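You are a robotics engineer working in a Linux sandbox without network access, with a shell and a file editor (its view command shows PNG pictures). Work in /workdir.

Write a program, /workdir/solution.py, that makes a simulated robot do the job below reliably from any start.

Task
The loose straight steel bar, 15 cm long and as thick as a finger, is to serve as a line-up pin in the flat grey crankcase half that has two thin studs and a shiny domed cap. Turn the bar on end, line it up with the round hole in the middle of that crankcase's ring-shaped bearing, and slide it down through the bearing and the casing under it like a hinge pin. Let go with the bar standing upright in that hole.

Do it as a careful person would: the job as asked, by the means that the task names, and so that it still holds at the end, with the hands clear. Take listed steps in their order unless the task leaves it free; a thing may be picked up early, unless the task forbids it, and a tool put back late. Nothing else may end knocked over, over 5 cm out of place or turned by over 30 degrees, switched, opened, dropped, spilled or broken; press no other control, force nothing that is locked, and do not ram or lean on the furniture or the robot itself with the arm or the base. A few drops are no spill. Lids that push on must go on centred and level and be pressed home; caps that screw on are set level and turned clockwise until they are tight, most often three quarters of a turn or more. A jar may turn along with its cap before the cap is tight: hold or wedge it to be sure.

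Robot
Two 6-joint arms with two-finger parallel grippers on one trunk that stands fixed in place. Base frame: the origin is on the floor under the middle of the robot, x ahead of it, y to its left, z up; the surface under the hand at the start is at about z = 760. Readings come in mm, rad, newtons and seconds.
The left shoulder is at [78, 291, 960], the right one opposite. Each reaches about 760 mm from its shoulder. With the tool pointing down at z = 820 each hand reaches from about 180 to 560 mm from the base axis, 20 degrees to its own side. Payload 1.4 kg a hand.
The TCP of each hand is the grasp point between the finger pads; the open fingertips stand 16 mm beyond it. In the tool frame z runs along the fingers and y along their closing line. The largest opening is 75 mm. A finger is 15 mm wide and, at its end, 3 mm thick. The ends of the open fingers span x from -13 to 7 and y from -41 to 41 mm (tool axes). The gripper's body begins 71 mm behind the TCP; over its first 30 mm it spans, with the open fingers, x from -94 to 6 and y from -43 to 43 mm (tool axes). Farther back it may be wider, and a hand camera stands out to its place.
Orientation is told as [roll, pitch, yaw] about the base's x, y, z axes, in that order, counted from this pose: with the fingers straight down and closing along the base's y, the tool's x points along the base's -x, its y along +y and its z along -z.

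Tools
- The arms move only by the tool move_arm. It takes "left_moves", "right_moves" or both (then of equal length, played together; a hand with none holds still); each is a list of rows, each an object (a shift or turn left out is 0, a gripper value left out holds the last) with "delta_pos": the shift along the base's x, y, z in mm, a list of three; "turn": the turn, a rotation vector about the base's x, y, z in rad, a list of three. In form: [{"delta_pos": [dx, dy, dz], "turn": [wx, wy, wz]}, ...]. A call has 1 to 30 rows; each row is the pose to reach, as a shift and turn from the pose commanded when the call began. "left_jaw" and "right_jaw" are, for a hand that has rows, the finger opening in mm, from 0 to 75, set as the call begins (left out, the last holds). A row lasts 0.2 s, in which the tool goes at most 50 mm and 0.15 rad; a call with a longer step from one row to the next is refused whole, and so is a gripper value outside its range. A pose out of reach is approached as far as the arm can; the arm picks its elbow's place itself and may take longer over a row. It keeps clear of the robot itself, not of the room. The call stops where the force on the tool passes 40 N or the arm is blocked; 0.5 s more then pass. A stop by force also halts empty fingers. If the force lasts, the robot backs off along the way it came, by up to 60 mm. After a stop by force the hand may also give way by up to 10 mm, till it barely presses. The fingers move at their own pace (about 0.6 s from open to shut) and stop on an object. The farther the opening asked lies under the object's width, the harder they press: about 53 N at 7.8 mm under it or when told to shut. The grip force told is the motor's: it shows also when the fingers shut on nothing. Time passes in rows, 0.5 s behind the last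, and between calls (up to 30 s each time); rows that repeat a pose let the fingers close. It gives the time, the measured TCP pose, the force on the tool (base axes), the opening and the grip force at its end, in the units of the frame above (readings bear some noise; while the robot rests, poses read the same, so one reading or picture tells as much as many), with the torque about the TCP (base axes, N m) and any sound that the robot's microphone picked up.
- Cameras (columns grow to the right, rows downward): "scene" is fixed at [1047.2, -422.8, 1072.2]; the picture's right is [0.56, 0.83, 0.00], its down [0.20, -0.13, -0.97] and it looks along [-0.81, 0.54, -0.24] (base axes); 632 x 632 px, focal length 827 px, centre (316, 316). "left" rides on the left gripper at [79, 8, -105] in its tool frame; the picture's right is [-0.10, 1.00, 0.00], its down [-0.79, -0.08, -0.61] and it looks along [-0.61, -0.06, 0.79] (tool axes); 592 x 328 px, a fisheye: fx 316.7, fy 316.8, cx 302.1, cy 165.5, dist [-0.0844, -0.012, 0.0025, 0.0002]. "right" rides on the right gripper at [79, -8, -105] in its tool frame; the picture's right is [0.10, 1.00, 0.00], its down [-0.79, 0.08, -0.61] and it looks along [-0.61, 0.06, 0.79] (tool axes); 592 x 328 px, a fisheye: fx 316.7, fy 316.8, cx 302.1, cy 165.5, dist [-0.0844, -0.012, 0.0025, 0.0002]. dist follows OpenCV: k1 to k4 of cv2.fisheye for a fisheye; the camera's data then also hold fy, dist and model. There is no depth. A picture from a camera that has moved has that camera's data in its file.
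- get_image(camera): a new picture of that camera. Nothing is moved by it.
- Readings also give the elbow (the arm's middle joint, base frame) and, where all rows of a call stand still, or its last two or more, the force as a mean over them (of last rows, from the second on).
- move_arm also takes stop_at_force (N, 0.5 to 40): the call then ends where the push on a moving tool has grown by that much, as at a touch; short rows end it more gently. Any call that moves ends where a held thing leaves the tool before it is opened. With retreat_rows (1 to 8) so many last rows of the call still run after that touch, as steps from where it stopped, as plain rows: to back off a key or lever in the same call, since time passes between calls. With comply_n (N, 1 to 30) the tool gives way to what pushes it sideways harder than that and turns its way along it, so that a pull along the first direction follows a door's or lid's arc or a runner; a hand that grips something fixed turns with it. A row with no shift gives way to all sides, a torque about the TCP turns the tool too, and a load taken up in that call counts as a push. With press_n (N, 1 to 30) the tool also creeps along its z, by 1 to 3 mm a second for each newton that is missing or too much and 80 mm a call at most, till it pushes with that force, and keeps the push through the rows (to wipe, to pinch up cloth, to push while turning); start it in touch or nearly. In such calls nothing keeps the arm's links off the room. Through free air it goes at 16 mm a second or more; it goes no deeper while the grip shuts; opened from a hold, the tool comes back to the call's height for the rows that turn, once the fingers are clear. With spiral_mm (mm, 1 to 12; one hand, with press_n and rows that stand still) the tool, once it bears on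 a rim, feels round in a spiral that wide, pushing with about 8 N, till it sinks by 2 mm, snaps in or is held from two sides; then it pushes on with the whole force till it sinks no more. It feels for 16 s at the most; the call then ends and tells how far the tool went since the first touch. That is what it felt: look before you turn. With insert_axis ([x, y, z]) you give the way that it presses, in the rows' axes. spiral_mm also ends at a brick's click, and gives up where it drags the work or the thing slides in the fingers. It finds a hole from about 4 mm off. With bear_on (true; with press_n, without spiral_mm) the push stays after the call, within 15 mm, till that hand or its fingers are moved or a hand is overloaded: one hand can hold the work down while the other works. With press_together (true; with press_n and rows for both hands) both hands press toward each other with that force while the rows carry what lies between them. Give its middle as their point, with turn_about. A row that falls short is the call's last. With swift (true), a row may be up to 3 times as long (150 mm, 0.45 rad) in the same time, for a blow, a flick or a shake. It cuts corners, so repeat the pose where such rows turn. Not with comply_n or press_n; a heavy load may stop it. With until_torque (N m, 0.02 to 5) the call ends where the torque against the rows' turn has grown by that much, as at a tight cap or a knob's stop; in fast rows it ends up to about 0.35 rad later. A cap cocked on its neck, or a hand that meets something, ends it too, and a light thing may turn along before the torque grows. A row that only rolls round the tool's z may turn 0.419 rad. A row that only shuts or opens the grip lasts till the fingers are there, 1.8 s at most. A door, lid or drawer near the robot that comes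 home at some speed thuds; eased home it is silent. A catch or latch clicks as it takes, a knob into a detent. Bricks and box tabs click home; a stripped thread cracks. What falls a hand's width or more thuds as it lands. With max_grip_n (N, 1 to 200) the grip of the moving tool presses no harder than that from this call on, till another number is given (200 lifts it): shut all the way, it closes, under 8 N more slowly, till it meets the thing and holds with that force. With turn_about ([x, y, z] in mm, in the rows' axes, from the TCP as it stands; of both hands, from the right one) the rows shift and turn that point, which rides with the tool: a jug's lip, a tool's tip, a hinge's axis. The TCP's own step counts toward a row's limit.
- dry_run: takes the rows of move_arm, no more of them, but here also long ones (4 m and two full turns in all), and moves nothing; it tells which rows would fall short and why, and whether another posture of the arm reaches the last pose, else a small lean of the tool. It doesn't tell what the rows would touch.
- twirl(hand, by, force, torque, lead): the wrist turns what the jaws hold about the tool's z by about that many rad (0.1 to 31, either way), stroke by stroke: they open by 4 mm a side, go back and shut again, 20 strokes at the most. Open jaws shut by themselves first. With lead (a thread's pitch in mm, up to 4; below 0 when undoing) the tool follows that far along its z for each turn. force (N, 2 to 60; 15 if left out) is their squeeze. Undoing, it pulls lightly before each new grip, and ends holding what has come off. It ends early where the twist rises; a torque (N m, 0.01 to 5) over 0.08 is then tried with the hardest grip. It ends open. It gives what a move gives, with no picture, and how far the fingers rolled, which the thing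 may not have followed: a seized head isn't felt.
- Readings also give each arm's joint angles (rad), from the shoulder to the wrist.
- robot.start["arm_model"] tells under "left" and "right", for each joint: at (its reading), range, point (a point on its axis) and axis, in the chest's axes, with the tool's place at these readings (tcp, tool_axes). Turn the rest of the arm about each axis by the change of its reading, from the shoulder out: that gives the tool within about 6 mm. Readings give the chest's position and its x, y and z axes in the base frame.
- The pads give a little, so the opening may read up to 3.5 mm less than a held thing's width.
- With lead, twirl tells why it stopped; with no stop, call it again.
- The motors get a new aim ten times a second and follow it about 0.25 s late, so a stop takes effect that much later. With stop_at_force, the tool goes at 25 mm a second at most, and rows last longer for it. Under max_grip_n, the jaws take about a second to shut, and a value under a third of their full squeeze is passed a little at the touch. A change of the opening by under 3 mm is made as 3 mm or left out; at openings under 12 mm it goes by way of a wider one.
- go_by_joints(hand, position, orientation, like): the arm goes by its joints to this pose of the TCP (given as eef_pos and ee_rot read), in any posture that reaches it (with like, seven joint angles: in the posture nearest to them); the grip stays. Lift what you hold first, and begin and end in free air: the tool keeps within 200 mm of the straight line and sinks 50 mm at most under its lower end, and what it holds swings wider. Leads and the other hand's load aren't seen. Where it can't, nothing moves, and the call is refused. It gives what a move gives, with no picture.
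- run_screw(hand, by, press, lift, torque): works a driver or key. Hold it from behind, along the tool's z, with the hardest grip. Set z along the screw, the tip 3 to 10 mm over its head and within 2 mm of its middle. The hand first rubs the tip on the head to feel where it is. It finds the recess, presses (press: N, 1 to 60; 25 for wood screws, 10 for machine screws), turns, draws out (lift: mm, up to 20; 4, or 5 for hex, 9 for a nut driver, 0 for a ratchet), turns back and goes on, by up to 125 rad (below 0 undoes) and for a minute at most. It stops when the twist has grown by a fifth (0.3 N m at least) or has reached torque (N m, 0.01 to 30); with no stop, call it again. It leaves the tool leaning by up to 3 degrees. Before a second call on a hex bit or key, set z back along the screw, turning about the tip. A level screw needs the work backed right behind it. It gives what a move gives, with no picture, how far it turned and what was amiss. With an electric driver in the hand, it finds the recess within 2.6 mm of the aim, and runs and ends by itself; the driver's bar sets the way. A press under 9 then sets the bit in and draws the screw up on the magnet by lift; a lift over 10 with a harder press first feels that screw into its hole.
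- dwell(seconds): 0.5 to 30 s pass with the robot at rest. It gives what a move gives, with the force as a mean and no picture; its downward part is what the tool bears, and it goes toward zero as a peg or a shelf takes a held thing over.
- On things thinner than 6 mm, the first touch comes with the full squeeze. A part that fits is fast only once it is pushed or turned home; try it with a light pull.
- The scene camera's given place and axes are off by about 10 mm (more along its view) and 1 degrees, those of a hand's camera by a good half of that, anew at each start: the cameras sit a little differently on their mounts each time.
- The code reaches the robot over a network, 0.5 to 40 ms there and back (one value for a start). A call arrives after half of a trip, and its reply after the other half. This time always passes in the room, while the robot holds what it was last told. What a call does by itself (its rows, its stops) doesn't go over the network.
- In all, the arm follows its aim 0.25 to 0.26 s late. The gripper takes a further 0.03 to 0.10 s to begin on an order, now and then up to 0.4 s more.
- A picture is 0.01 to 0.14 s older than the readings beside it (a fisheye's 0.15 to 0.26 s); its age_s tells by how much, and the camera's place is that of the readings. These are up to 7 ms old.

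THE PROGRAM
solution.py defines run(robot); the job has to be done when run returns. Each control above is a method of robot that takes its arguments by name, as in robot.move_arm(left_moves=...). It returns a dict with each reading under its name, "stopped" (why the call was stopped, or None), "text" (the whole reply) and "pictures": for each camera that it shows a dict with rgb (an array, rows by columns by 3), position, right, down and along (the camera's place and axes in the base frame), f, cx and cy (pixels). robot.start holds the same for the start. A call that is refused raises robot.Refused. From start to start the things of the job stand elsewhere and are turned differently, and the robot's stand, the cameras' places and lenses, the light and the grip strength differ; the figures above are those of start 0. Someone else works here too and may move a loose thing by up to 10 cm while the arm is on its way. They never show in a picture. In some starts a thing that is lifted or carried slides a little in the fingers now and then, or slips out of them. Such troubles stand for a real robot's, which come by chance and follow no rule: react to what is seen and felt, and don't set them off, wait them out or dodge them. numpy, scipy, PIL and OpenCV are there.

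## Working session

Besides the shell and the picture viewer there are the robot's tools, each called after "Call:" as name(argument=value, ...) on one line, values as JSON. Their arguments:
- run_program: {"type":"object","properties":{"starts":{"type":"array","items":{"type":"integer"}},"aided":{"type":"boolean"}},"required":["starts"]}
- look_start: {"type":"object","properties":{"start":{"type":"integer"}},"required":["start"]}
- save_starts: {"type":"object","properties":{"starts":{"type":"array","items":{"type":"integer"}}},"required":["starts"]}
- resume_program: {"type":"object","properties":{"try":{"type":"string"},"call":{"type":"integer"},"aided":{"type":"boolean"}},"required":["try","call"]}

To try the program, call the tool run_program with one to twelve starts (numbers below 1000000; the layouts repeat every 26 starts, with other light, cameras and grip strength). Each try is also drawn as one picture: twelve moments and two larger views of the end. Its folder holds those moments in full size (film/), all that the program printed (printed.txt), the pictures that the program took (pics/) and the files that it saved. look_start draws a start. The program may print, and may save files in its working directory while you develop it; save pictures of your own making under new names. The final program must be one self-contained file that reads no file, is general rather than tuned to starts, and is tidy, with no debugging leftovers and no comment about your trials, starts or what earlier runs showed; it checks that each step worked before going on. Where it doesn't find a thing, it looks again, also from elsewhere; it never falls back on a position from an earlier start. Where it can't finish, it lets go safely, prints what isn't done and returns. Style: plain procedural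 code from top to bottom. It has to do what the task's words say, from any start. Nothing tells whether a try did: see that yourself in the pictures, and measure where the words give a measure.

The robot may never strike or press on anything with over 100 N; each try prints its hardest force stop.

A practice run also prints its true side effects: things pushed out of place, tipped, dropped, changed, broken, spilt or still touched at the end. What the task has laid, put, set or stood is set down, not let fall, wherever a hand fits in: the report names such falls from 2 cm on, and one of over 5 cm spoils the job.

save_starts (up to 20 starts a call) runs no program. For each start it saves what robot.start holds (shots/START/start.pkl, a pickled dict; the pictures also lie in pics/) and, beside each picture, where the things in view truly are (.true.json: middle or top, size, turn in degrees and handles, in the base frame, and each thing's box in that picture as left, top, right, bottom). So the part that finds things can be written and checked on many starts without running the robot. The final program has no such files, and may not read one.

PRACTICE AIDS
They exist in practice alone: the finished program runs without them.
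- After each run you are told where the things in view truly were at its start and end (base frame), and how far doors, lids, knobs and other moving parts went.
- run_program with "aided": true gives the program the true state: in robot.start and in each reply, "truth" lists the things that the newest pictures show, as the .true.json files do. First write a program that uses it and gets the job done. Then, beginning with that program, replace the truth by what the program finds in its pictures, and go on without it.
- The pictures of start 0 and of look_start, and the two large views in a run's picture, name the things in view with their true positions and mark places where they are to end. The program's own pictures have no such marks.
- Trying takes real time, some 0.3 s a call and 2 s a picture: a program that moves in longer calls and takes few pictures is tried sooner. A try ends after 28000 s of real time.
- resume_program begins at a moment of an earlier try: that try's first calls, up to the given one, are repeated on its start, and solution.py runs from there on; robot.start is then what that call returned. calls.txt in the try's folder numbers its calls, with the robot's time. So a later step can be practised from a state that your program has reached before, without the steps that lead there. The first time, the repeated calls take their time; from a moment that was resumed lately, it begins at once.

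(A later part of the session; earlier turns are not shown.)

```bash
cd /workdir; ls; ls dev; wc -l dev/p*.py dev/tail.py; cat dev/p1_head.py dev/p2_geom.py
```

```text
dev
pics
runs
shots
solution.py
start0
a.txt
aided.py
all.py
b.txt
base.py
bench.pkl
bench2.pkl
build.sh
cams.pkl
cands.pkl
kin.py
left0.png
lib.py
meas.pkl
mkdata.py
mkdata2.py
p1_head.py
p2_geom.py
p2b_see.py
p2c_bar.py
p2d_view.py
p2e_held.py
p3_motion.py
p4_aided.py
p4_find.py
p5_old.txt
p5_task.py
params.txt
scene0.png
scene1.png
sheet.py
t1.py
t10.py
t11.py
t12.py
t13.py
t14.py
t15.py
t16.py
t17.py
t18.py
t19.py
t2.py
t20.py
t21.py
t22.py
t23.py
t24.py
t25.py
t26.py
t27.py
t28.py
t29.py
t3.py
t30.py
t31.py
t32.py
t33.py
t4.py
t5.py
t6.py
t7.py
t8.py
t9.py
tail.py
views.pkl
vis0.py
z.png
z2.png
   72 dev/p1_head.py
   93 dev/p2_geom.py
  156 dev/p2b_see.py
   98 dev/p2c_bar.py
   54 dev/p2d_view.py
   63 dev/p2e_held.py
  130 dev/p3_motion.py
   25 dev/p4_aided.py
  140 dev/p4_find.py
  328 dev/p5_task.py
   42 dev/tail.py
 1201 total
"""Stand the loose steel bar upright in the bearing bore of the crankcase half.

One hand takes the bar near its thin end, turns it head down and lowers it through
the bore until its flat head rests on the bench. The other hand's camera measures
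the bar against the crankcase, since the arms' own readings are too coarse for that.
Lengths are in mm and angles in rad, in the base frame.
"""
from itertools import product
from types import SimpleNamespace

import cv2
import numpy as np
from scipy import ndimage, optimize
from scipy.spatial.transform import Rotation

HANDS = ("left", "right")
SIDE = {"left": 1, "right": -1}
OTHER = {"left": "right", "right": "left"}
UP = np.array([0.0, 0.0, 1.0])
TCP = np.zeros(3)
TOOL_DOWN = np.diag([-1.0, 1.0, -1.0])
BENCH = 760.0
SAFE_HEIGHT = BENCH + 140

# The arms: first axis, link lengths and the TCP as seen from the wrist centre.
ARM_BASE = {hand: np.array([60.0, 300.0 * SIDE[hand], 960.0]) for hand in HANDS}
SHOULDER, UPPER_ARM, FOREARM, FOREARM_KINK, WRIST_LINK = 20.0, 264.0, 252.3, 0.2402, 74.1
TRUNK_HEIGHT, TRUNK_RADIUS = 930.0, 176.0
WRIST_TO_TCP = np.array([44.5, 0.0, 166.3])
# A hand as balls in tool axes: fingers, gripper body, wrist and camera, each with its radius.
HAND_BALLS = np.array([[-3, 0, 5, 15], [-20, 0, -40, 40], [-44, 0, -95, 65], [-44, 0, -166, 55], [79, 0, -105, 28]])

# The bar, measured from the flat face of its head.
BAR_LENGTH, BAR_BALANCE, BAR_GRIP = 150.0, 66.0, 120.0
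BAR_SECTIONS = [(0, 22, 10), (22, 29, 9), (29, 137, 8), (137, 150, 7)]  # head, neck, shaft, square end: from, to, half width
BAR_AXIS = BENCH + 7.5
BAR_MATCH = 1.6
GRIP_DEPTH = 11.0
SLIDES = np.arange(-45, 46)

# The crankcase from above, about the middle of its bore: the flat top face and what is sunk into it.
CASE_TOP, BORE_MOUTH = BENCH + 58, BENCH + 43
CASE_FACE = [(-34, 57), (-10, 56), (12.5, 53), (25, 49), (44, 40), (60, 30), (73, 15), (87.5, -10), (91, -24),
             (105, -80), (109, -100), (114.5, -142), (108, -170), (101, -179), (84, -189), (60, -196),
             (42, -195), (26, -189), (-61, -98), (-66, -81), (-64, -59), (-74, -46), (-71, -12.5), (-49, -18),
             (-30, -10), (-27, 42.5), (-45, 42)]
CASE_POCKETS = [[(12.5, -62), (50, -59), (65, -62.5), (81, -74), (92.5, -90), (100, -110), (103, -134),
                 (100, -161), (92.5, -171), (76, -181), (59, -188), (42.5, -189), (30, -184), (-49.5, -102.5),
                 (-55, -90), (-54, -78), (-47.5, -71), (-29, -65), (-7.5, -62)],
                [(-32, -42), (-32.5, -50), (-58, -62), (-57, -34)]]
CASE_RECESS, CASE_DOME = (-1.5, -0.3, 49.3), (-10, -105, 29)
CASE_STRAP = [(25.5, -69), (106, -149.5)]
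CASE_BOLTS = [(33.4, 48.7), (-47.3, 50.2), (-24.6, -53.7), (-69.4, -31.7), (-71.6, -52.2), (91.6, -17.2),
              (103.6, -85.8), (25.5, -67.7), (36.8, -194), (1, -168.7)]
CASE_MIDDLE = np.array([20.0, -65.0, 0.0])
# Its outline near the bench, and the two studs that stand out of its side.
CASE_HULL = [(-45, 75), (-35, 112), (30, 114), (80, 90), (108, 35), (124, -165), (100, -182), (35, -202),
             (-45, -155), (-80, -60), (-76, -15)]
CASE_STUDS, STUD_TOP = [[(-62, 27), (-153, 54)], [(-75, -17), (-173, 12)]], BENCH + 35
CASE_MATCH = 0.42

# Where to look, and with which hand.
CASE_SEARCH = [("right", 650, -110), ("left", 650, 60), ("right", 560, -260), ("left", 560, 220), ("right", 500, -60)]

# Heights of the bar's head over the bench on its way into the bore, and of the hand over a grip.
CARRY, POISE, HOVER = 95.0, 68.0, 55.0
OPENING = 55.0
SIGHT = 560.0

OUTCOMES = {"upright": "Done: the bar stands upright in the bore.",
            "leaning": "Not done: the bar was left at the bore, but it doesn't stand upright in it.",
            "unseen": "Not confirmed: the bar was let go in the bore, but it couldn't be seen there afterwards."}


# ---------------------------------------------------------------- geometry

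def unit(v):
    return v / np.linalg.norm(v, axis=-1, keepdims=True)


def dot(a, b):
    return np.sum(a * b, -1)


def level(v):
    return unit(v * [1, 1, 0])


def heading(angle):
    return np.stack([np.cos(angle), np.sin(angle), np.zeros_like(angle)], -1)


def bearing(v):
    return np.arctan2(v[..., 1], v[..., 0])


def turn(vector):
    return Rotation.from_rotvec(vector).as_matrix()


def turn_between(start, end):
    return Rotation.from_matrix(end @ start.T).as_rotvec()


def lean(axis):
    return np.arccos(np.clip(unit(axis)[2], -1, 1))


def wrist_state(hand, p, R):
    """The arm's heading, the wrist's pitch, yaw and roll, and the wrist's place in the arm's plane."""
    centre = p - R @ WRIST_TO_TCP - ARM_BASE[hand]
    swing = bearing(centre)
    ahead, across = heading(swing), heading(swing + np.pi / 2)
    pitch = np.arctan2(dot(R[..., 2], ahead), R[..., 2, 2]) % (2 * np.pi)
    yaw = np.arcsin(np.clip(dot(R[..., 2], across), -1, 1))
    roll = np.arctan2(dot(R[..., 0], across), dot(R[..., 1], across))
    out = dot(centre, ahead) - SHOULDER - WRIST_LINK * np.sin(pitch)
    return np.stack([swing, pitch, yaw, roll], -1), out, centre[..., 2] - WRIST_LINK * np.cos(pitch)


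def wrist_rotation(angles):
    swing, pitch, yaw, roll = angles
    return turn(swing * UP) @ Rotation.from_euler("YXZ", [pitch, -yaw, roll]).as_matrix()


def slack(hand, p, R):
    """How far poses are from the arm's limits, in rad or tenths of a metre; below 0 they are out of reach."""
    angles, out, up = wrist_state(hand, p, R)
    span = np.hypot(out, up)
    bend = np.arccos(np.clip((span**2 - UPPER_ARM**2 - FOREARM**2) / (2 * UPPER_ARM * FOREARM), -1, 1))
    upper = np.arctan2(out, up) - np.arctan2(FOREARM * np.sin(bend), UPPER_ARM + FOREARM * np.cos(bend))
    flex = angles[..., 1] - upper - bend - FOREARM_KINK
    balls = riding(p, R, HAND_BALLS[:, :3])
    trunk = np.hypot(balls[..., 0], np.maximum(balls[..., 2] - TRUNK_HEIGHT, 0)) - HAND_BALLS[:, 3] - TRUNK_RADIUS
    return np.min([(508 - span) / 100, (span - 170) / 100, trunk.min(-1) / 100, 1.5 - abs(flex),
                   1.4 - abs(angles[..., 2]), 2.0 - abs(angles[..., 3])], 0)


def reachable(hand, p, R):
    """The pose with the fingers tipped outward as little as it takes to reach it."""
    tipped = turn(np.outer(np.arange(0, 0.6, 0.02), np.cross(level(p - ARM_BASE[hand]), UP))) @ R
    return p, tipped[np.argmax(slack(hand, p, tipped) >= 0)]


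def riding(p, R, points):
    """Where points that are given in tool axes lie at these poses."""
    return p[..., None, :] + points @ np.swapaxes(R, -1, -2)


def lowest(p, R):
    return (riding(p, R, HAND_BALLS[:, :3])[..., 2] - HAND_BALLS[:, 3]).min(-1)


def hand_gap(first, second):
    """The free space between one hand at each of some poses and the other hand at one pose."""
    balls, others = riding(*first, HAND_BALLS[:, :3]), riding(*second, HAND_BALLS[:, :3])
    gaps = np.linalg.norm(balls[..., None, :] - others, axis=-1) - HAND_BALLS[:, 3, None] - HAND_BALLS[:, 3]
    return gaps.min((-1, -2))


def grip_pose(point, to_head, back, slant):
    """The pose that holds the bar at a point, coming from `back` and slanted toward the bar's head."""
    z = unit(to_head * np.sin(slant) - back * np.cos(slant))
    x = unit(to_head - z * (to_head @ z))
    return point - GRIP_DEPTH * z, np.column_stack([x, np.cross(z, x), z])
```

```bash
cd /workdir; cat dev/p3_motion.py dev/p2d_view.py dev/p4_find.py
```

```text
# ---------------------------------------------------------------- moving

def read_pose(reply, hand):
    R = Rotation.from_euler("xyz", reply[hand + "_ee_rot"]).as_matrix() @ TOOL_DOWN
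    return np.array(reply[hand + "_eef_pos"], float), R


def pose(rig, hand):
    return read_pose(rig.now, hand)


def holds_bar(rig, hand):
    return 7 < rig.now[hand + "_width"] < 21 and rig.now[hand + "_gripper_force"] > 15


def follow(rig, hand, path, jaw=None):
    """Play a list of poses; tell whether all of them were played."""
    for first in range(0, len(path), 30):
        p0, R0 = rig.aim[hand]
        part = path[first:first + 30]
        order = {hand + "_moves": [{"delta_pos": (p - p0).tolist(), "turn": turn_between(R0, R).tolist()}
                                   for p, R in part]}
        if jaw is not None:
            order[hand + "_jaw"] = jaw
        try:
            rig.now = rig.robot.move_arm(**order)
        except rig.robot.Refused as refusal:
            print(f"A move of the {hand} hand was refused: {refusal}")
            return False
        p, R = pose(rig, hand)
        astray = np.linalg.norm(p - part[-1][0]) > 35 or np.linalg.norm(turn_between(R, part[-1][1])) > 0.12
        if rig.now["stopped"] or "out of reach" in rig.now["text"] or astray:
            rig.aim[hand] = (p, R)
            return False
        rig.aim[hand] = part[-1]
    return True


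def between(start, end, step, angle):
    """Poses along the straight way from one pose to another, in steps no longer than given."""
    way, spin = end[0] - start[0], turn_between(start[1], end[1])
    rows = int(max(1, np.ceil(np.linalg.norm(way) / step), np.ceil(np.linalg.norm(spin) / angle)))
    return [(start[0] + way * t, turn(spin * t) @ start[1]) for t in np.arange(1, rows + 1) / rows]


def straight(rig, hand, p, R, step=20.0, rest=1, jaw=None):
    """A short move of the commanded pose along a straight line."""
    path = between(rig.aim[hand], (p, R), step, 0.08)
    return follow(rig, hand, path + path[-1:] * rest, jaw)


def shift(rig, hand, by, **options):
    p, R = rig.aim[hand]
    return straight(rig, hand, p + by, R, **options)


def set_jaw(rig, hand, opening):
    return follow(rig, hand, [rig.aim[hand]] * 5, opening)


def travel(rig, hand, p, R, pace=1.0, jaw=None):
    """A long move that turns the wrist the way its joints allow, easing in and out. The hand doesn't dip on the way."""
    p0, R0 = rig.aim[hand]
    a0, a1 = wrist_state(hand, p0, R0)[0], wrist_state(hand, p, R)[0]
    floors = np.minimum([lowest(p0, R0), lowest(p, R)], SAFE_HEIGHT)
    rows = int(max(np.linalg.norm(p - p0) / 28, np.linalg.norm(a1 - a0) / 0.085) / pace) + 1
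    path = [(p0, R0)]
    for t in np.arange(1, rows + 1) / rows:
        t -= 0.05 * np.sin(2 * np.pi * t)
        place, axes = p0 + (p - p0) * t, wrist_rotation(a0 + (a1 - a0) * t)
        place = place + max(np.interp(t, [0, 1], floors) - lowest(place, axes), 0) * UP
        path += between(path[-1], reachable(hand, place, axes), 45, 0.14)
    return follow(rig, hand, path[1:] + path[-1:] * 2, jaw)


def carry(rig, hand, p, R):
    """A long, slower move with the bar; tell whether the hand got there and still has it."""
    return holds_bar(rig, hand) and travel(rig, hand, p, R, pace=0.75) and holds_bar(rig, hand)


def rise(rig, hand, height):
    """Lift the hand straight up to at least that height."""
    p, R = rig.aim[hand]
    return p[2] > height - 5 or travel(rig, hand, np.array([p[0], p[1], height]), R)


def park(rig, hand):
    """Take an empty hand back to its own side, out of the other one's way."""
    place = ARM_BASE[hand] + [230, 50 * SIDE[hand], -10]
    if np.linalg.norm(rig.aim[hand][0] - place) > 20:
        rise(rig, hand, SAFE_HEIGHT)
        travel(rig, hand, place, turn(0.2 * SIDE[hand] * UP) @ TOOL_DOWN)


def steer(rig, hand, point, goal, R=None, tolerance=2.0, tries=4):
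    """Bring a point that rides with the tool to its goal by the readings, against sag and friction."""
    for attempt in range(tries):
        p_read, R_read = pose(rig, hand)
        spin = turn_between(R_read, R) if R is not None and attempt < tries - 2 else np.zeros(3)
        miss = goal - p_read - R_read @ point
        if np.linalg.norm(miss) < tolerance and np.linalg.norm(spin) < 0.015:
            break
        p_aim, R_aim = rig.aim[hand]
        R_new = turn(spin) @ R_aim
        if not straight(rig, hand, p_aim + miss + (R_aim - R_new) @ point, R_new):
            return False
    return True


def lower(rig, hand, point, goal, margin):
    """Lower the tool until it is held up, keeping a point that rides with it over the goal.

    Within the margin of the goal the steps are short and the first touch ends them. Gives the height
    over the goal at which the point came to rest, or None if nothing was met within twice the margin.
    """
    stalls = 0
    for _ in range(40):
        p, R = pose(rig, hand)
        miss = goal - p - R @ point
        step = 4 if stalls else np.clip(-miss[2] - margin, 4, 14)
        sideways = 0 if stalls else np.clip(miss * [0.6, 0.6, 0], -3, 3)
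        if miss[2] > 2 * margin or not shift(rig, hand, sideways - step * UP, step=8, rest=0):
            return None
        p, R = pose(rig, hand)
        height = (p + R @ point - goal)[2]
        stalls = stalls + 1 if -miss[2] - height < 0.3 * step else 0
        if stalls >= (1 if height < margin else 3):
            return height
    return None


# ---------------------------------------------------------------- choosing where to look from

def view_poses(rig, hand, target, azimuths, elevations, distances, points):
    """All reachable poses that put the camera at such places round a target, with the fingers shut.

    Each comes with its azimuth and with the margin in pixels by which all the points are in view.
    """
    lens = rig.lens[hand]
    azimuth, elevation, distance = np.array(list(product(azimuths, np.radians(elevations), distances))).T
    sight = -heading(azimuth) * np.cos(elevation)[:, None] - np.outer(np.sin(elevation), UP)
    right = heading(azimuth + np.pi / 2)
    aims = Rotation.from_euler("ZXY", list(product(range(0, 360, 12), range(-21, 15, 7), range(-32, 33, 8))), degrees=True)
    R = np.stack([right, np.cross(sight, right), sight], -1)[:, None] @ (aims.as_matrix() @ lens.axes.T)
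    p = (target - sight * distance[:, None])[:, None] - R @ lens.position
    good = (slack(hand, p, R) > 0.04) & (lowest(p, R) > SAFE_HEIGHT - 20)
    p, R, azimuth = p[good], R[good], azimuth[np.nonzero(good)[0]]
    room = ndimage.distance_transform_edt(np.pad(free_pixels(lens, 0), 1))[1:-1, 1:-1]
    pixels = project(lens, (points - p[:, None]) @ R)
    return p, R, azimuth, ndimage.map_coordinates(room, pixels.T[::-1], order=0).min(0)


def plan_look(rig, hand, points, elevations, distance):
    """A pose, not far from the present one, from which the hand's camera sees these points; or None."""
    target = points.mean(0)
    azimuths = bearing(ARM_BASE[hand] - target) + np.radians([-40, -20, 0, 20, 40])
    p, R, _, margin = view_poses(rig, hand, target, azimuths, elevations, [distance], points)
    if not margin.any():
        return None
    effort = np.linalg.norm(wrist_state(hand, p, R)[0] - wrist_state(hand, *rig.aim[hand])[0], axis=-1)
    best = np.argmax(np.minimum(margin, 55) - 10 * effort - 100 * (margin == 0))
    if DEBUG: note('look', hand, margin[best], effort[best].round(2), p[best])
    return p[best], R[best]


def plan_watch(rig, hand, case, busy):
    """Two poses that show the bore from different sides and keep clear of the other hand's poses; or None."""
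    bar = case.bore + np.outer([40, 100, 160], UP)
    top = in_base(case, np.array([[50, 0, 58], [0, 50, 58], [-60, 0, 58], [-50, -70, 58], [70, -70, 58], [30, -130, 58]]))
    azimuths = bearing(ARM_BASE[hand] - case.bore) - SIDE[hand] * np.radians(np.arange(-5, 81, 5))
    p, R, azimuth, margin = view_poses(rig, hand, case.bore + 75 * UP, azimuths, (33, 41), (280, 330), np.vstack([bar, top]))
    gap = np.min([hand_gap((p, R), each) for each in busy], 0)
    merit = np.minimum(margin, 42) + 0.5 * np.minimum(gap - 70, 0)
    fit = np.nonzero((margin > 12) & (gap > 35))[0]
    fit = [k for side in azimuths for k in sorted(fit[azimuth[fit] == side], key=lambda k: -merit[k])[:40]]
    if not fit:
        return None
    angles, apart = wrist_state(hand, p[fit], R[fit])[0], np.degrees(abs(azimuth[fit, None] - azimuth[fit]))
    effort = np.linalg.norm(angles[:, None] - angles, axis=-1)
    pairs = np.minimum(merit[fit, None], merit[fit]) + 0.8 * np.minimum(apart, 55) - 5 * effort - 1000 * (apart < 34)
    first, second = np.unravel_index(pairs.argmax(), pairs.shape)
    if DEBUG: note('watch',hand,np.degrees(azimuth[[fit[first],fit[second]]]),margin[[fit[first],fit[second]]],gap[[fit[first],fit[second]]],effort[first,second].round(2),np.degrees(angles[[first,second]]).round().tolist())
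    return [(p[fit[k]], R[fit[k]]) for k in (first, second)] if pairs.max() > -500 else None


# ---------------------------------------------------------------- looking for things

def look(rig, hand):
    camera = read_camera(rig.robot.get_image(camera=hand)["pictures"][hand])
    camera.free = free_pixels(rig.lens[hand], rig.now[hand + "_width"])
    return camera


def look_at(rig, hand, points, elevations, distance):
    """Take a picture of these points from a pose that suits, or give None if there is no such pose."""
    view = plan_look(rig, hand, points, elevations, distance)
    if view is None:
        return None
    park(rig, OTHER[hand])
    rise(rig, hand, SAFE_HEIGHT)
    travel(rig, hand, *view, jaw=0)
    return look(rig, hand)


def ring(middle, radius):
    return middle + radius * heading(np.radians(np.arange(0, 360, 45)))


def as_seen_by(camera, fitted, case):
    """The crankcase's place if a fitted camera truly stands and heads as `camera` does."""
    spin = turn_between(fitted.axes, camera.axes)[2]
    bore = camera.position + turn(spin * UP) @ (case.bore - fitted.position)
    return SimpleNamespace(bore=bore * [1, 1, 0] + BENCH * UP, yaw=case.yaw + spin)


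def find_case(rig):
    """Look over the bench, part by part, until the crankcase is found."""
    for hand, x, y in CASE_SEARCH:
        middle = np.array([x, y, CASE_TOP])
        camera = look_at(rig, hand, ring(middle, 120), (48, 55), 430)
        if camera is not None:
            fitted, quality, case = search_case(camera, middle, 260, np.radians(np.arange(0, 360, 6)))
            if DEBUG: note('case', round(quality, 2), as_seen_by(camera, fitted, case))
            if quality > CASE_MATCH:
                return as_seen_by(camera, fitted, case)
    return None


def confirm_bar(rig, case, guess):
    """Look closely at what may be the bar. Gives its ends, head first, once that and its head's side are sure."""
    ends, vote = guess.ends, guess.margin / 2
    hands = HANDS if ends[:, 1].mean() > -20 else HANDS[::-1]
    for hand, elevations, distance in ((hands[0], (65, 75, 85), 270), (hands[0], (55,), 300), (hands[1], (55, 65, 75), 280)):
        axis = unit(ends[0] - ends[1])
        camera = look_at(rig, hand, ends.mean(0) + np.outer(np.linspace(-105, 105, 5), axis), elevations, distance)
        if camera is None:
            continue
        bars = find_bars(camera, case, ends.mean(0), 110)
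        if DEBUG: note('close', [(round(b.likeness, 2), round(b.margin, 2), b.ends.mean(0)[:2], np.degrees(bearing(b.ends[1] - b.ends[0])).round()) for b in bars[:2]])
        if not bars or bars[0].likeness < 0.9:
            if guess.likeness < BAR_MATCH:
                return None
            continue
        vote = vote * (unit(bars[0].ends[0] - bars[0].ends[1]) @ axis) + bars[0].margin
        ends = bars[0].ends
        if bars[0].likeness > BAR_MATCH and vote > 0.12:
            return ends
    return None


def find_bar(rig, case, hint):
    """Look over the bench before the crankcase, outward from a place, until the bar is found; or give None."""
    places = grid(case.bore * [1, 0, 0] + [-220, 60, BAR_AXIS], [1, 0, 0], [0, 1, 0], (160, 360), 40).reshape(-1, 3)
    places = places[case_distance(case, places) > 30]
    for elevations, distance, border in (((62, 72), 400, -20), ((50, 80), 350, 80)):
        unseen, doubtful = places[np.argsort(np.linalg.norm(places - hint, axis=1))], []
        target = hint
        while len(unseen):
            hand = "left" if target[1] > border else "right"
            camera = look_at(rig, hand, ring(target, 110), elevations, distance)
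            covered = np.linalg.norm(unseen - target, axis=1) < 60
            if camera is not None:
                covered |= in_view(camera, ring(unseen[:, None], 70)).mean(1) > 0.8
                guesses = find_bars(camera, case, camera.position, 400)[:2]
                if DEBUG: note('far', hand, target[:2], [(round(b.likeness, 2), round(b.margin, 2), b.ends.mean(0)[:2]) for b in guesses])
                ends = confirm_bar(rig, case, guesses.pop(0)) if guesses and guesses[0].likeness > 1.3 else None
                if ends is not None:
                    return ends
                doubtful += guesses
            unseen = unseen[~covered]
            if len(unseen):
                target = unseen[np.linalg.norm(unseen - unseen[0], axis=1) < 90].mean(0)
        for guess in sorted(doubtful, key=lambda guess: -guess.likeness)[:4]:
            ends = confirm_bar(rig, case, guess)
            if ends is not None:
                return ends
    return None


def track_bar(rig, hand, bar):
    """The bar's ends as the hand sees them from just above it, or None if it isn't about where it lay."""
    camera = look(rig, hand)
    angle = bearing(bar[0] - bar[1])
    streaks = find_streaks(camera, bar.mean(0), 60, angle + np.radians(np.arange(-16, 17, 4)))
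    fit = max((fit_bar(camera, *streak, [1.0]) for streak in streaks[:4]), key=lambda fit: fit.likeness + fit.gain / 2, default=None)
    if DEBUG: note('track', fit and (round(fit.likeness, 2), round(fit.gain, 2), (fit.ends - bar)[:, :2].round().tolist()))
    if fit is None or fit.likeness < 1.0:
        return None
    beyond = fit.ends + 0.05 * (fit.ends - fit.ends[::-1])
    return fit.ends if in_view(camera, beyond).max() > 0.9 and in_view(camera, np.linspace(*fit.ends, 15)).mean() > 0.4 else None


def start_watch(rig, hand, case, views):
    """Take the reference pictures, each on arriving from the other view; None if the crankcase isn't there."""
    rise(rig, hand, SAFE_HEIGHT)
    travel(rig, hand, *views[0], jaw=0)
    stands = []
    for view in views[::-1]:
        travel(rig, hand, *view)
        camera = look(rig, hand)
        fitted, quality, found = search_case(camera, in_base(case, CASE_MIDDLE), 80, case.yaw + np.radians(np.arange(-12, 13, 4)))
        fitted = moved(fitted, (case.yaw - found.yaw) * UP, case.bore - found.bore, found.bore)
        if DEBUG: note('ref', round(quality, 2), fitted.position - camera.position, np.degrees(turn_between(camera.axes, fitted.axes)))
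        if quality < CASE_MATCH or np.linalg.norm(fitted.position - camera.position) > 60:
            return None
        error = turn_between(camera.axes, fitted.axes), fitted.position - camera.position
        stands.append(SimpleNamespace(view=view, error=error, reference=fitted))
    return SimpleNamespace(hand=hand, stands=stands)


def measure_bar(rig, watch, case, ends, heights):
    """The raised bar's ends, measured against the crankcase from both views, or None."""
    watch.stands.reverse()
    sights, matched = [], True
    for stand in watch.stands:
        if sights:
            travel(rig, watch.hand, *stand.view)
        camera, quality = fit_camera(moved(look(rig, watch.hand), *stand.error), case)
        if DEBUG: note('fit', round(quality, 2))
        sights.append((camera, stand.reference))
        matched &= quality > 0.8 * CASE_MATCH
    if DEBUG: dump('sights', sights=sights, ends=ends, heights=heights, span=(0 if heights[0] < CASE_TOP else 55, 0), case=case)
    return triangulate_bar(sights, ends, heights) if matched else None
```

```bash
cd /workdir; cat dev/p5_task.py dev/tail.py
```

```text
# ---------------------------------------------------------------- planning the grips

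def pick_pose(bar, grip):
    """The pose that takes the lying bar `station` mm from its head, tipped about the bar by `tip`."""
    axis = level(bar[0] - bar[1])
    point = (bar[0] - grip.station * axis) * [1, 1, 0] + BAR_AXIS * UP
    return grip_pose(point, grip.facing * axis, turn(axis * grip.tip) @ UP, grip.slant)


def backward(hand, case):
    return level(ARM_BASE[hand] - case.bore)


def pin_pose(hand, case, slant, height):
    """The pose that holds the bar upright over the bore, its head `height` over the bench."""
    return grip_pose(case.bore + (BAR_GRIP + height) * UP, -UP, backward(hand, case), slant)


def plan_watch_of(rig, hand, case):
    """The other hand's two views while this hand sets the bar into the bore."""
    p, R = pin_pose(hand, case, np.radians(17), 0)
    busy = [(p + up * UP + out * backward(hand, case), R) for up in (0, 50, CARRY) for out in (0, 100, 200)]
    return plan_watch(rig, OTHER[hand], case, busy)


def clearance(case, points):
    """The least distance of points from the crankcase, its studs and the crowded bench from its bore on."""
    obstacles = [(case_distance(case, points), CASE_TOP), (stud_distance(case, points), STUD_TOP),
                 (case.bore[0] - points[:, 0], BENCH + 95)]
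    return min(np.maximum(distance, points[:, 2] - top).min() for distance, top in obstacles)


def pick_slack(case, bar, grip):
    """How far a grip on the lying bar is from the arm's limits and from obstacles, in the measure of `slack`."""
    p, R = pick_pose(bar, grip)
    outline = [[x, side * (grip.opening / 2 + y), z] for side in (-1, 0, 1) for x, y, z in ((0, 3, 16), (-25, 18, -25), (-94, 15, -71))]
    reach = slack(grip.hand, p + np.outer([0, HOVER], UP), np.array([R, R])).min()
    return reach, clearance(case, riding(p, R, np.array(outline))) / 100


def misses_with(rig, grip, bar):
    """How often a grip like this has failed on the bar as it lies now."""
    return sum((grip.hand, grip.facing, grip.station) == (old.hand, old.facing, old.station) and np.abs(bar - ends).max() < 35
               for old, ends in rig.misses)


def pin_options(rig, case):
    """The hands and slants with which the bar can be set into the bore, each with its slack."""
    options = []
    for hand in HANDS:
        if plan_watch_of(rig, hand, case):
            for slant in np.radians([20, 14]):
                room = min(slack(hand, *pin_pose(hand, case, slant, height)) for height in (0, CARRY))
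                if room > 0.08:
                    options.append((hand, slant, room))
    return options


def plan_pin_grip(rig, case, options, bar, tips=(0, -0.12, 0.12)):
    """The best grip on the lying bar that also serves to set it into the bore."""
    grips = []
    for (hand, slant, room), tip in product(options, tips):
        grip = SimpleNamespace(hand=hand, station=BAR_GRIP, facing=1, slant=slant, tip=tip, opening=OPENING)
        reach, clear = pick_slack(case, bar, grip)
        grip.merit = (min(room, reach, clear - 0.1, 0.25) - 0.4 * abs(tip) - 0.3 * abs(slant - np.radians(20))
                      - 0.25 * misses_with(rig, grip, bar))
        grips.append(grip)
    return max(grips, key=lambda grip: grip.merit)


def plan_relay(rig, case, options, bar):
    """A grip near the bar's balance point, and where to lay the bar so that it can be taken for the bore."""
    grips = []
    for hand, facing, station, slant, tip, opening in product(HANDS, (1, -1), (BAR_BALANCE, 45, 95), (0, -0.2, 0.2, -0.4),
                                                               (0, -0.2, 0.2), (OPENING, 36)):
        grip = SimpleNamespace(hand=hand, station=station, facing=facing, slant=slant, tip=tip, opening=opening)
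        reach, clear = pick_slack(case, bar, grip)
        grip.merit = (min(reach, 0.15) + 1.5 * min(clear, 0.2) - 0.15 * abs(slant) - 0.3 * abs(tip) - abs(station - BAR_BALANCE) / 400
                      - (OPENING - opening) / 200 - 0.1 * misses_with(rig, grip, bar))
        if reach > 0:
            grips.append(grip)
    spots = []
    for before, y, angle in product(np.arange(150, 320, 40), np.arange(-100, 261, 40), np.radians(np.arange(0, 360, 20))):
        spot = [case.bore[0] - before, y, BAR_AXIS] + np.outer([0.5, -0.5], heading(angle)) * BAR_LENGTH
        if spot[:, 0].min() > case.bore[0] - 340 and clearance(case, np.linspace(*spot, 5)) > 45:
            merit = plan_pin_grip(rig, case, options, spot, tips=(0,)).merit
            if merit > 0.08:
                spots.append((merit - np.linalg.norm(spot.mean(0) - bar.mean(0)) / 2000, spot))
    best = (-np.inf, None, None)
    for (merit, spot), grip in product(sorted(spots, key=lambda spot: -spot[0]), sorted(grips, key=lambda grip: -grip.merit)[:40]):
        if merit + grip.merit > best[0] and min(pick_slack(case, spot, grip)) > 0.04:
            best = (merit + grip.merit, grip, spot)
    return best[1:]


# ---------------------------------------------------------------- the steps of the job

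def hover(rig, case, grip, bar):
    """Bring the open hand over the bar, looking at it anew. Gives its ends, or None if it isn't there or in reach."""
    hand = grip.hand
    p, R = pick_pose(bar, grip)
    park(rig, OTHER[hand])
    rise(rig, hand, SAFE_HEIGHT)
    arrived = travel(rig, hand, p + 120 * UP, R, jaw=OPENING)
    for _ in range(4):
        if not (arrived and travel(rig, hand, p + HOVER * UP, R) and steer(rig, hand, TCP, p + HOVER * UP, tolerance=4, tries=1)):
            break
        seen = track_bar(rig, hand, bar)
        if seen is None:
            return None
        bar, (reach, clear) = seen, pick_slack(case, seen, grip)
        if reach < -0.06 or clear < min(grip.merit, 0.1) - 0.25:
            break
        (p, R), (p_read, R_read) = pick_pose(bar, grip), pose(rig, hand)
        if np.linalg.norm((p - p_read)[:2]) < 14 and np.linalg.norm(turn_between(R_read, R)) < 0.12:
            return bar
    rig.misses.append((grip, bar))
    return None


def take(rig, grip, bar):
    """Set the fingertips on the bench round the bar, shut them and lift it. Tell whether it is held."""
    hand = grip.hand
    p, R = pick_pose(bar, grip)
    if grip.opening < OPENING:
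        set_jaw(rig, hand, grip.opening)
    rest = lower(rig, hand, TCP, p, 13) if steer(rig, hand, TCP, p + 30 * UP, R, tries=3) else None
    if rest is not None and rest < 16 and shift(rig, hand, -5 * UP, rest=0):
        set_jaw(rig, hand, 0)
    if holds_bar(rig, hand):
        shift(rig, hand, 50 * UP, step=12)
        return holds_bar(rig, hand)
    rig.misses.append((grip, bar))
    set_jaw(rig, hand, grip.opening)
    shift(rig, hand, 50 * UP)
    return False


def lay_down(rig, hand, p, R):
    """Lay the held bar on the bench with the hand at that pose, and let go."""
    a0, a1 = wrist_state(hand, *rig.aim[hand])[0], wrist_state(hand, p, R)[0]
    over = p + 38 * UP
    if carry(rig, hand, over, wrist_rotation(np.r_[a1[:3], a0[3]])):
        carry(rig, hand, over, R)
    if holds_bar(rig, hand):
        lower(rig, hand, TCP, pose(rig, hand)[0] * [1, 1, 0] + p[2] * UP, 13)
    set_jaw(rig, hand, 40)
    shift(rig, hand, 60 * UP)


def line_up(rig, watch, case, hand, held):
    """Hold the bar upright just over the bore. Gives its ends in tool axes as last measured, or None."""
    for _ in range(6):
        p, R = pose(rig, hand)
        ends = measure_bar(rig, watch, case, riding(p, R, held), (BENCH, p[2] - 32))
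        if not holds_bar(rig, hand):
            return None
        if ends is None:
            shift(rig, hand, np.clip(BENCH + BAR_GRIP + CARRY + 15 - p[2], 0, 20) * UP)
            continue
        p, R = pose(rig, hand)
        held = (ends - p) @ R
        if p[2] - ends[0, 2] < 90:
            print("The bar has slid too far in the fingers.")
            return None
        off, tilt = np.linalg.norm((ends[0] - case.bore)[:2]), lean(ends[1] - ends[0])
        print(f"Over the bore: {off:.1f} mm off its middle, leaning {np.degrees(tilt):.1f} degrees.")
        steered = steer(rig, hand, held[0], case.bore + POISE * UP, upright(ends) @ R)
        if steered and off < 7 and tilt < 0.06 and ends[0, 2] < BENCH + POISE + 15:
            return held
    return None


def upright(ends):
    """The turn that sets a bar upright."""
    return turn(np.cross(unit(ends[1] - ends[0]), UP))


def slide_in(rig, watch, case, hand, held):
    """Line the bar up and slide it down the bore to the bench. Gives its ends in tool axes, or None."""
    for _ in range(3):
        held = line_up(rig, watch, case, hand, held)
        if held is None:
            return None
        rest = lower(rig, hand, held[0], case.bore, 9)
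        if DEBUG: note('rest', rest, np.degrees(lean(pose(rig, hand)[1] @ (held[1] - held[0]))))
        if not holds_bar(rig, hand):
            return None
        if rest is not None and rest < 12:
            return held
        print("The bar didn't reach the bottom of the bore; lifting it again.")
        steer(rig, hand, held[0], case.bore + CARRY * UP, tolerance=5, tries=2)
    return None


def take_again(rig, case, hand, held, ends):
    """Take the bar that leans in the bore as it was held before, and lift it out. Tell whether it is held."""
    p, R = grip_pose(np.zeros(3), -UP, backward(hand, case), np.radians(17))
    R = upright(ends).T @ upright(held @ R.T) @ R
    point = held[0] + BAR_GRIP * unit(held[1] - held[0])
    goal = ends[0] + BAR_GRIP * unit(ends[1] - ends[0])
    if not (travel(rig, hand, goal - R @ point + 90 * backward(hand, case) + 30 * UP, R, jaw=OPENING)
            and steer(rig, hand, point, goal + 25 * backward(hand, case), tries=2) and steer(rig, hand, point, goal)):
        return False
    set_jaw(rig, hand, 0)
    if not holds_bar(rig, hand):
        set_jaw(rig, hand, OPENING)
        return False
    steer(rig, hand, held[0], ends[0] + 5 * UP, upright(ends) @ R, tries=3)
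    steer(rig, hand, held[0], case.bore + CARRY * UP, tolerance=5, tries=2)
    return holds_bar(rig, hand)


def withdraw(rig, case, hand):
    """Open the hand and take it back from the bore, to its own side."""
    set_jaw(rig, hand, OPENING)
    shift(rig, hand, 80 * backward(hand, case) + 35 * UP, step=15)
    park(rig, hand)


def set_in_bore(rig, case, grip):
    """Turn the held bar on end, line it up, slide it down the bore and let go.

    Gives "upright", "leaning" or "unseen" for a bar that was left in the bore, else None.
    """
    hand = grip.hand
    p, R = pin_pose(hand, case, grip.slant, CARRY)
    standing = case.bore + np.outer([0, BAR_LENGTH], UP)
    held = (standing + CARRY * UP - p) @ R
    views = plan_watch_of(rig, hand, case)
    rise(rig, hand, BENCH + 100)
    if views is None or not carry(rig, hand, p + 210 * backward(hand, case) + 5 * UP, R):
        return None
    watch = start_watch(rig, OTHER[hand], case, views)
    if watch is None or not carry(rig, hand, p + 5 * UP, R):
        return None
    for attempt in range(3):
        measured = slide_in(rig, watch, case, hand, held)
        if measured is None and holds_bar(rig, hand):
            return None
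        held = held if measured is None else measured
        withdraw(rig, case, hand)
        ends = measure_bar(rig, watch, case, standing, (CASE_TOP, np.inf))
        if ends is None:
            ends = measure_bar(rig, watch, case, standing, (CASE_TOP, np.inf))
        if DEBUG: note('final', None if ends is None else ends - case.bore)
        if ends is None:
            return None if measured is None else "unseen"
        off, tilt = np.linalg.norm(ends[0] - case.bore), lean(ends[1] - ends[0])
        print(f"Let go: the bar's head is {off:.1f} mm from the middle of the bore's bottom; it leans {np.degrees(tilt):.1f} degrees.")
        if off < 18 and tilt < 0.075:
            return "upright"
        if attempt == 2 or not take_again(rig, case, hand, held, ends):
            withdraw(rig, case, hand)
            return "leaning"


def put_back(rig, case, grip, bar):
    """Bring a bar that is still held back to where it lay."""
    hand = grip.hand
    p, R = pick_pose(bar, grip)
    p_pin, R_pin = pin_pose(hand, case, grip.slant, CARRY)
    park(rig, OTHER[hand])
    if np.linalg.norm((pose(rig, hand)[0] - p_pin)[:2]) < 150:
        rise(rig, hand, p_pin[2])
        carry(rig, hand, p_pin + 210 * backward(hand, case), R_pin)
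    carry(rig, hand, p + 90 * UP, R)
    lay_down(rig, hand, p, R)


def start_rig(robot):
    """The program's record of the robot: last readings, commanded poses, cameras in tool axes and failed grips."""
    rig = SimpleNamespace(robot=robot, now=robot.start, aim={}, lens={}, misses=[])
    for hand in HANDS:
        p, R = rig.aim[hand] = read_pose(robot.start, hand)
        rig.lens[hand] = moved(read_camera(robot.start["pictures"][hand]), turn_between(R, np.eye(3)), -p, p)
    return rig


def stand_bar(rig):
    """Do the job, starting over where a step fails. Gives what there is to say of the outcome."""
    case, hint = None, np.array([400.0, 100.0, BAR_AXIS])
    for _ in range(14):
        if case is None:
            case = find_case(rig)
            if case is None:
                return "Not done: the crankcase wasn't found."
            options = pin_options(rig, case)
            if not options:
                return "Not done: the crankcase's bore is out of reach."
        bar = find_bar(rig, case, hint)
        if bar is None:
            return "Not done: the bar wasn't found on the bench."
        hint = bar.mean(0)
        grip, spot = plan_pin_grip(rig, case, options, bar), None
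        if grip.merit < 0.03:
            grip, spot = plan_relay(rig, case, options, bar)
        if DEBUG: note(grip, spot)
        if grip is None:
            return "Not done: the bar lies out of reach."
        bar = hover(rig, case, grip, bar)
        if bar is None or not take(rig, grip, bar):
            print("The bar isn't in the hand; looking for it again.")
        elif spot is not None:
            print("Laying the bar so that it can be taken by its thin end.")
            lay_down(rig, grip.hand, *pick_pose(spot, grip))
            hint = pose(rig, grip.hand)[0] * [1, 1, 0] + BAR_AXIS * UP
        else:
            outcome = set_in_bore(rig, case, grip)
            if outcome is not None:
                return OUTCOMES[outcome]
            if holds_bar(rig, grip.hand):
                print("The bar couldn't be set into the bore; putting it back to begin again.")
                put_back(rig, case, grip, bar)
                case = None
            else:
                print("The bar has left the fingers; looking for it again.")
    return "Not done: the bar couldn't be brought into the bore."


def run(robot):
    rig = start_rig(robot)
    outcome = stand_bar(rig)
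    for hand in HANDS:
        park(rig, hand)
    print(outcome)


import pickle as _pickle, time as _time, sys as _sys, traceback as _tb
np.set_printoptions(precision=2, suppress=True, linewidth=170)
DEBUG = True

_log = []
_spy = []
def note(*a):
    _log.append(' '.join(str(x) for x in a).replace('\n', ''))
    open('log.txt', 'a').write(_log[-1] + '\n')
_print = print
def print(*a):
    note('>>', *a); _print(*a)
def dump(name, **kw):
    _pickle.dump({**kw, 'truth': _spy[0].truth, 'last': {k: v for k, v in _spy[0].last.items() if k != 'pictures'}}, open(f'{name}_{_spy[0].n:02d}.pkl', 'wb'))
_run = run
class _Spy:
    def __init__(s, robot):
        s.r = robot; s.start = robot.start; s.Refused = robot.Refused; s.n = 0; s.calls = 0; s.last = robot.start; s.truth = None
    def move_arm(s, **kw):
        r = s.last = s.r.move_arm(**kw); s.calls += 1
        for h in HANDS:
            if h + '_moves' in kw:
                m = kw[h + '_moves']
                odd = [l[:200] for l in r['text'].split('\n') if 'sound' in l or 'short' in l or 'heard' in l]
                note(f"  | {s.calls} {r['t']:.1f} {h[0]} {len(m)} d{np.round(m[-1]['delta_pos'],1).tolist()} {np.degrees(np.linalg.norm(m[-1]['turn'])):.1f} p{r[h+'_eef_pos']} F{r[h+'_ft_force']} w{r[h+'_width']} {r[h+'_gripper_force']}", r['stopped'] or '', odd or '')
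                if odd or r['stopped']: _print('!', s.calls, r['t'], (r['stopped'] or '')[:60], str(odd or '')[:150])
        return r
    def get_image(s, camera):
        r = s.r.get_image(camera=camera); s.n += 1; s.calls += 1; s.truth = r.get('truth')
        f = _sys._getframe(); chain = []
        while f: chain.append(f.f_code.co_name); f = f.f_back
        _pickle.dump({'reply': r, 'last': {k: v for k, v in s.last.items() if k != 'pictures'}, 'cam': camera, 'chain': chain}, open(f'shot_{s.n:02d}_{camera}.pkl', 'wb'))
        t = [t for t in r.get('truth') or [] if t['name'].startswith('ext')]
        note(f'  # shot {s.n} {camera} {chain[2:5]}', [(x['centre'], x['yaw'], x['tilt'], x['foot_top_z']) for x in t])
        return r
    def __getattr__(s, k): return getattr(s.r, k)
def run(robot):
    t = _time.process_time(); _spy[:] = [_Spy(robot)]
    _run(_spy[0])
    _print('cpu', round(_time.process_time() - t), 't', _spy[0].last['t'], 'pics', _spy[0].n)
```

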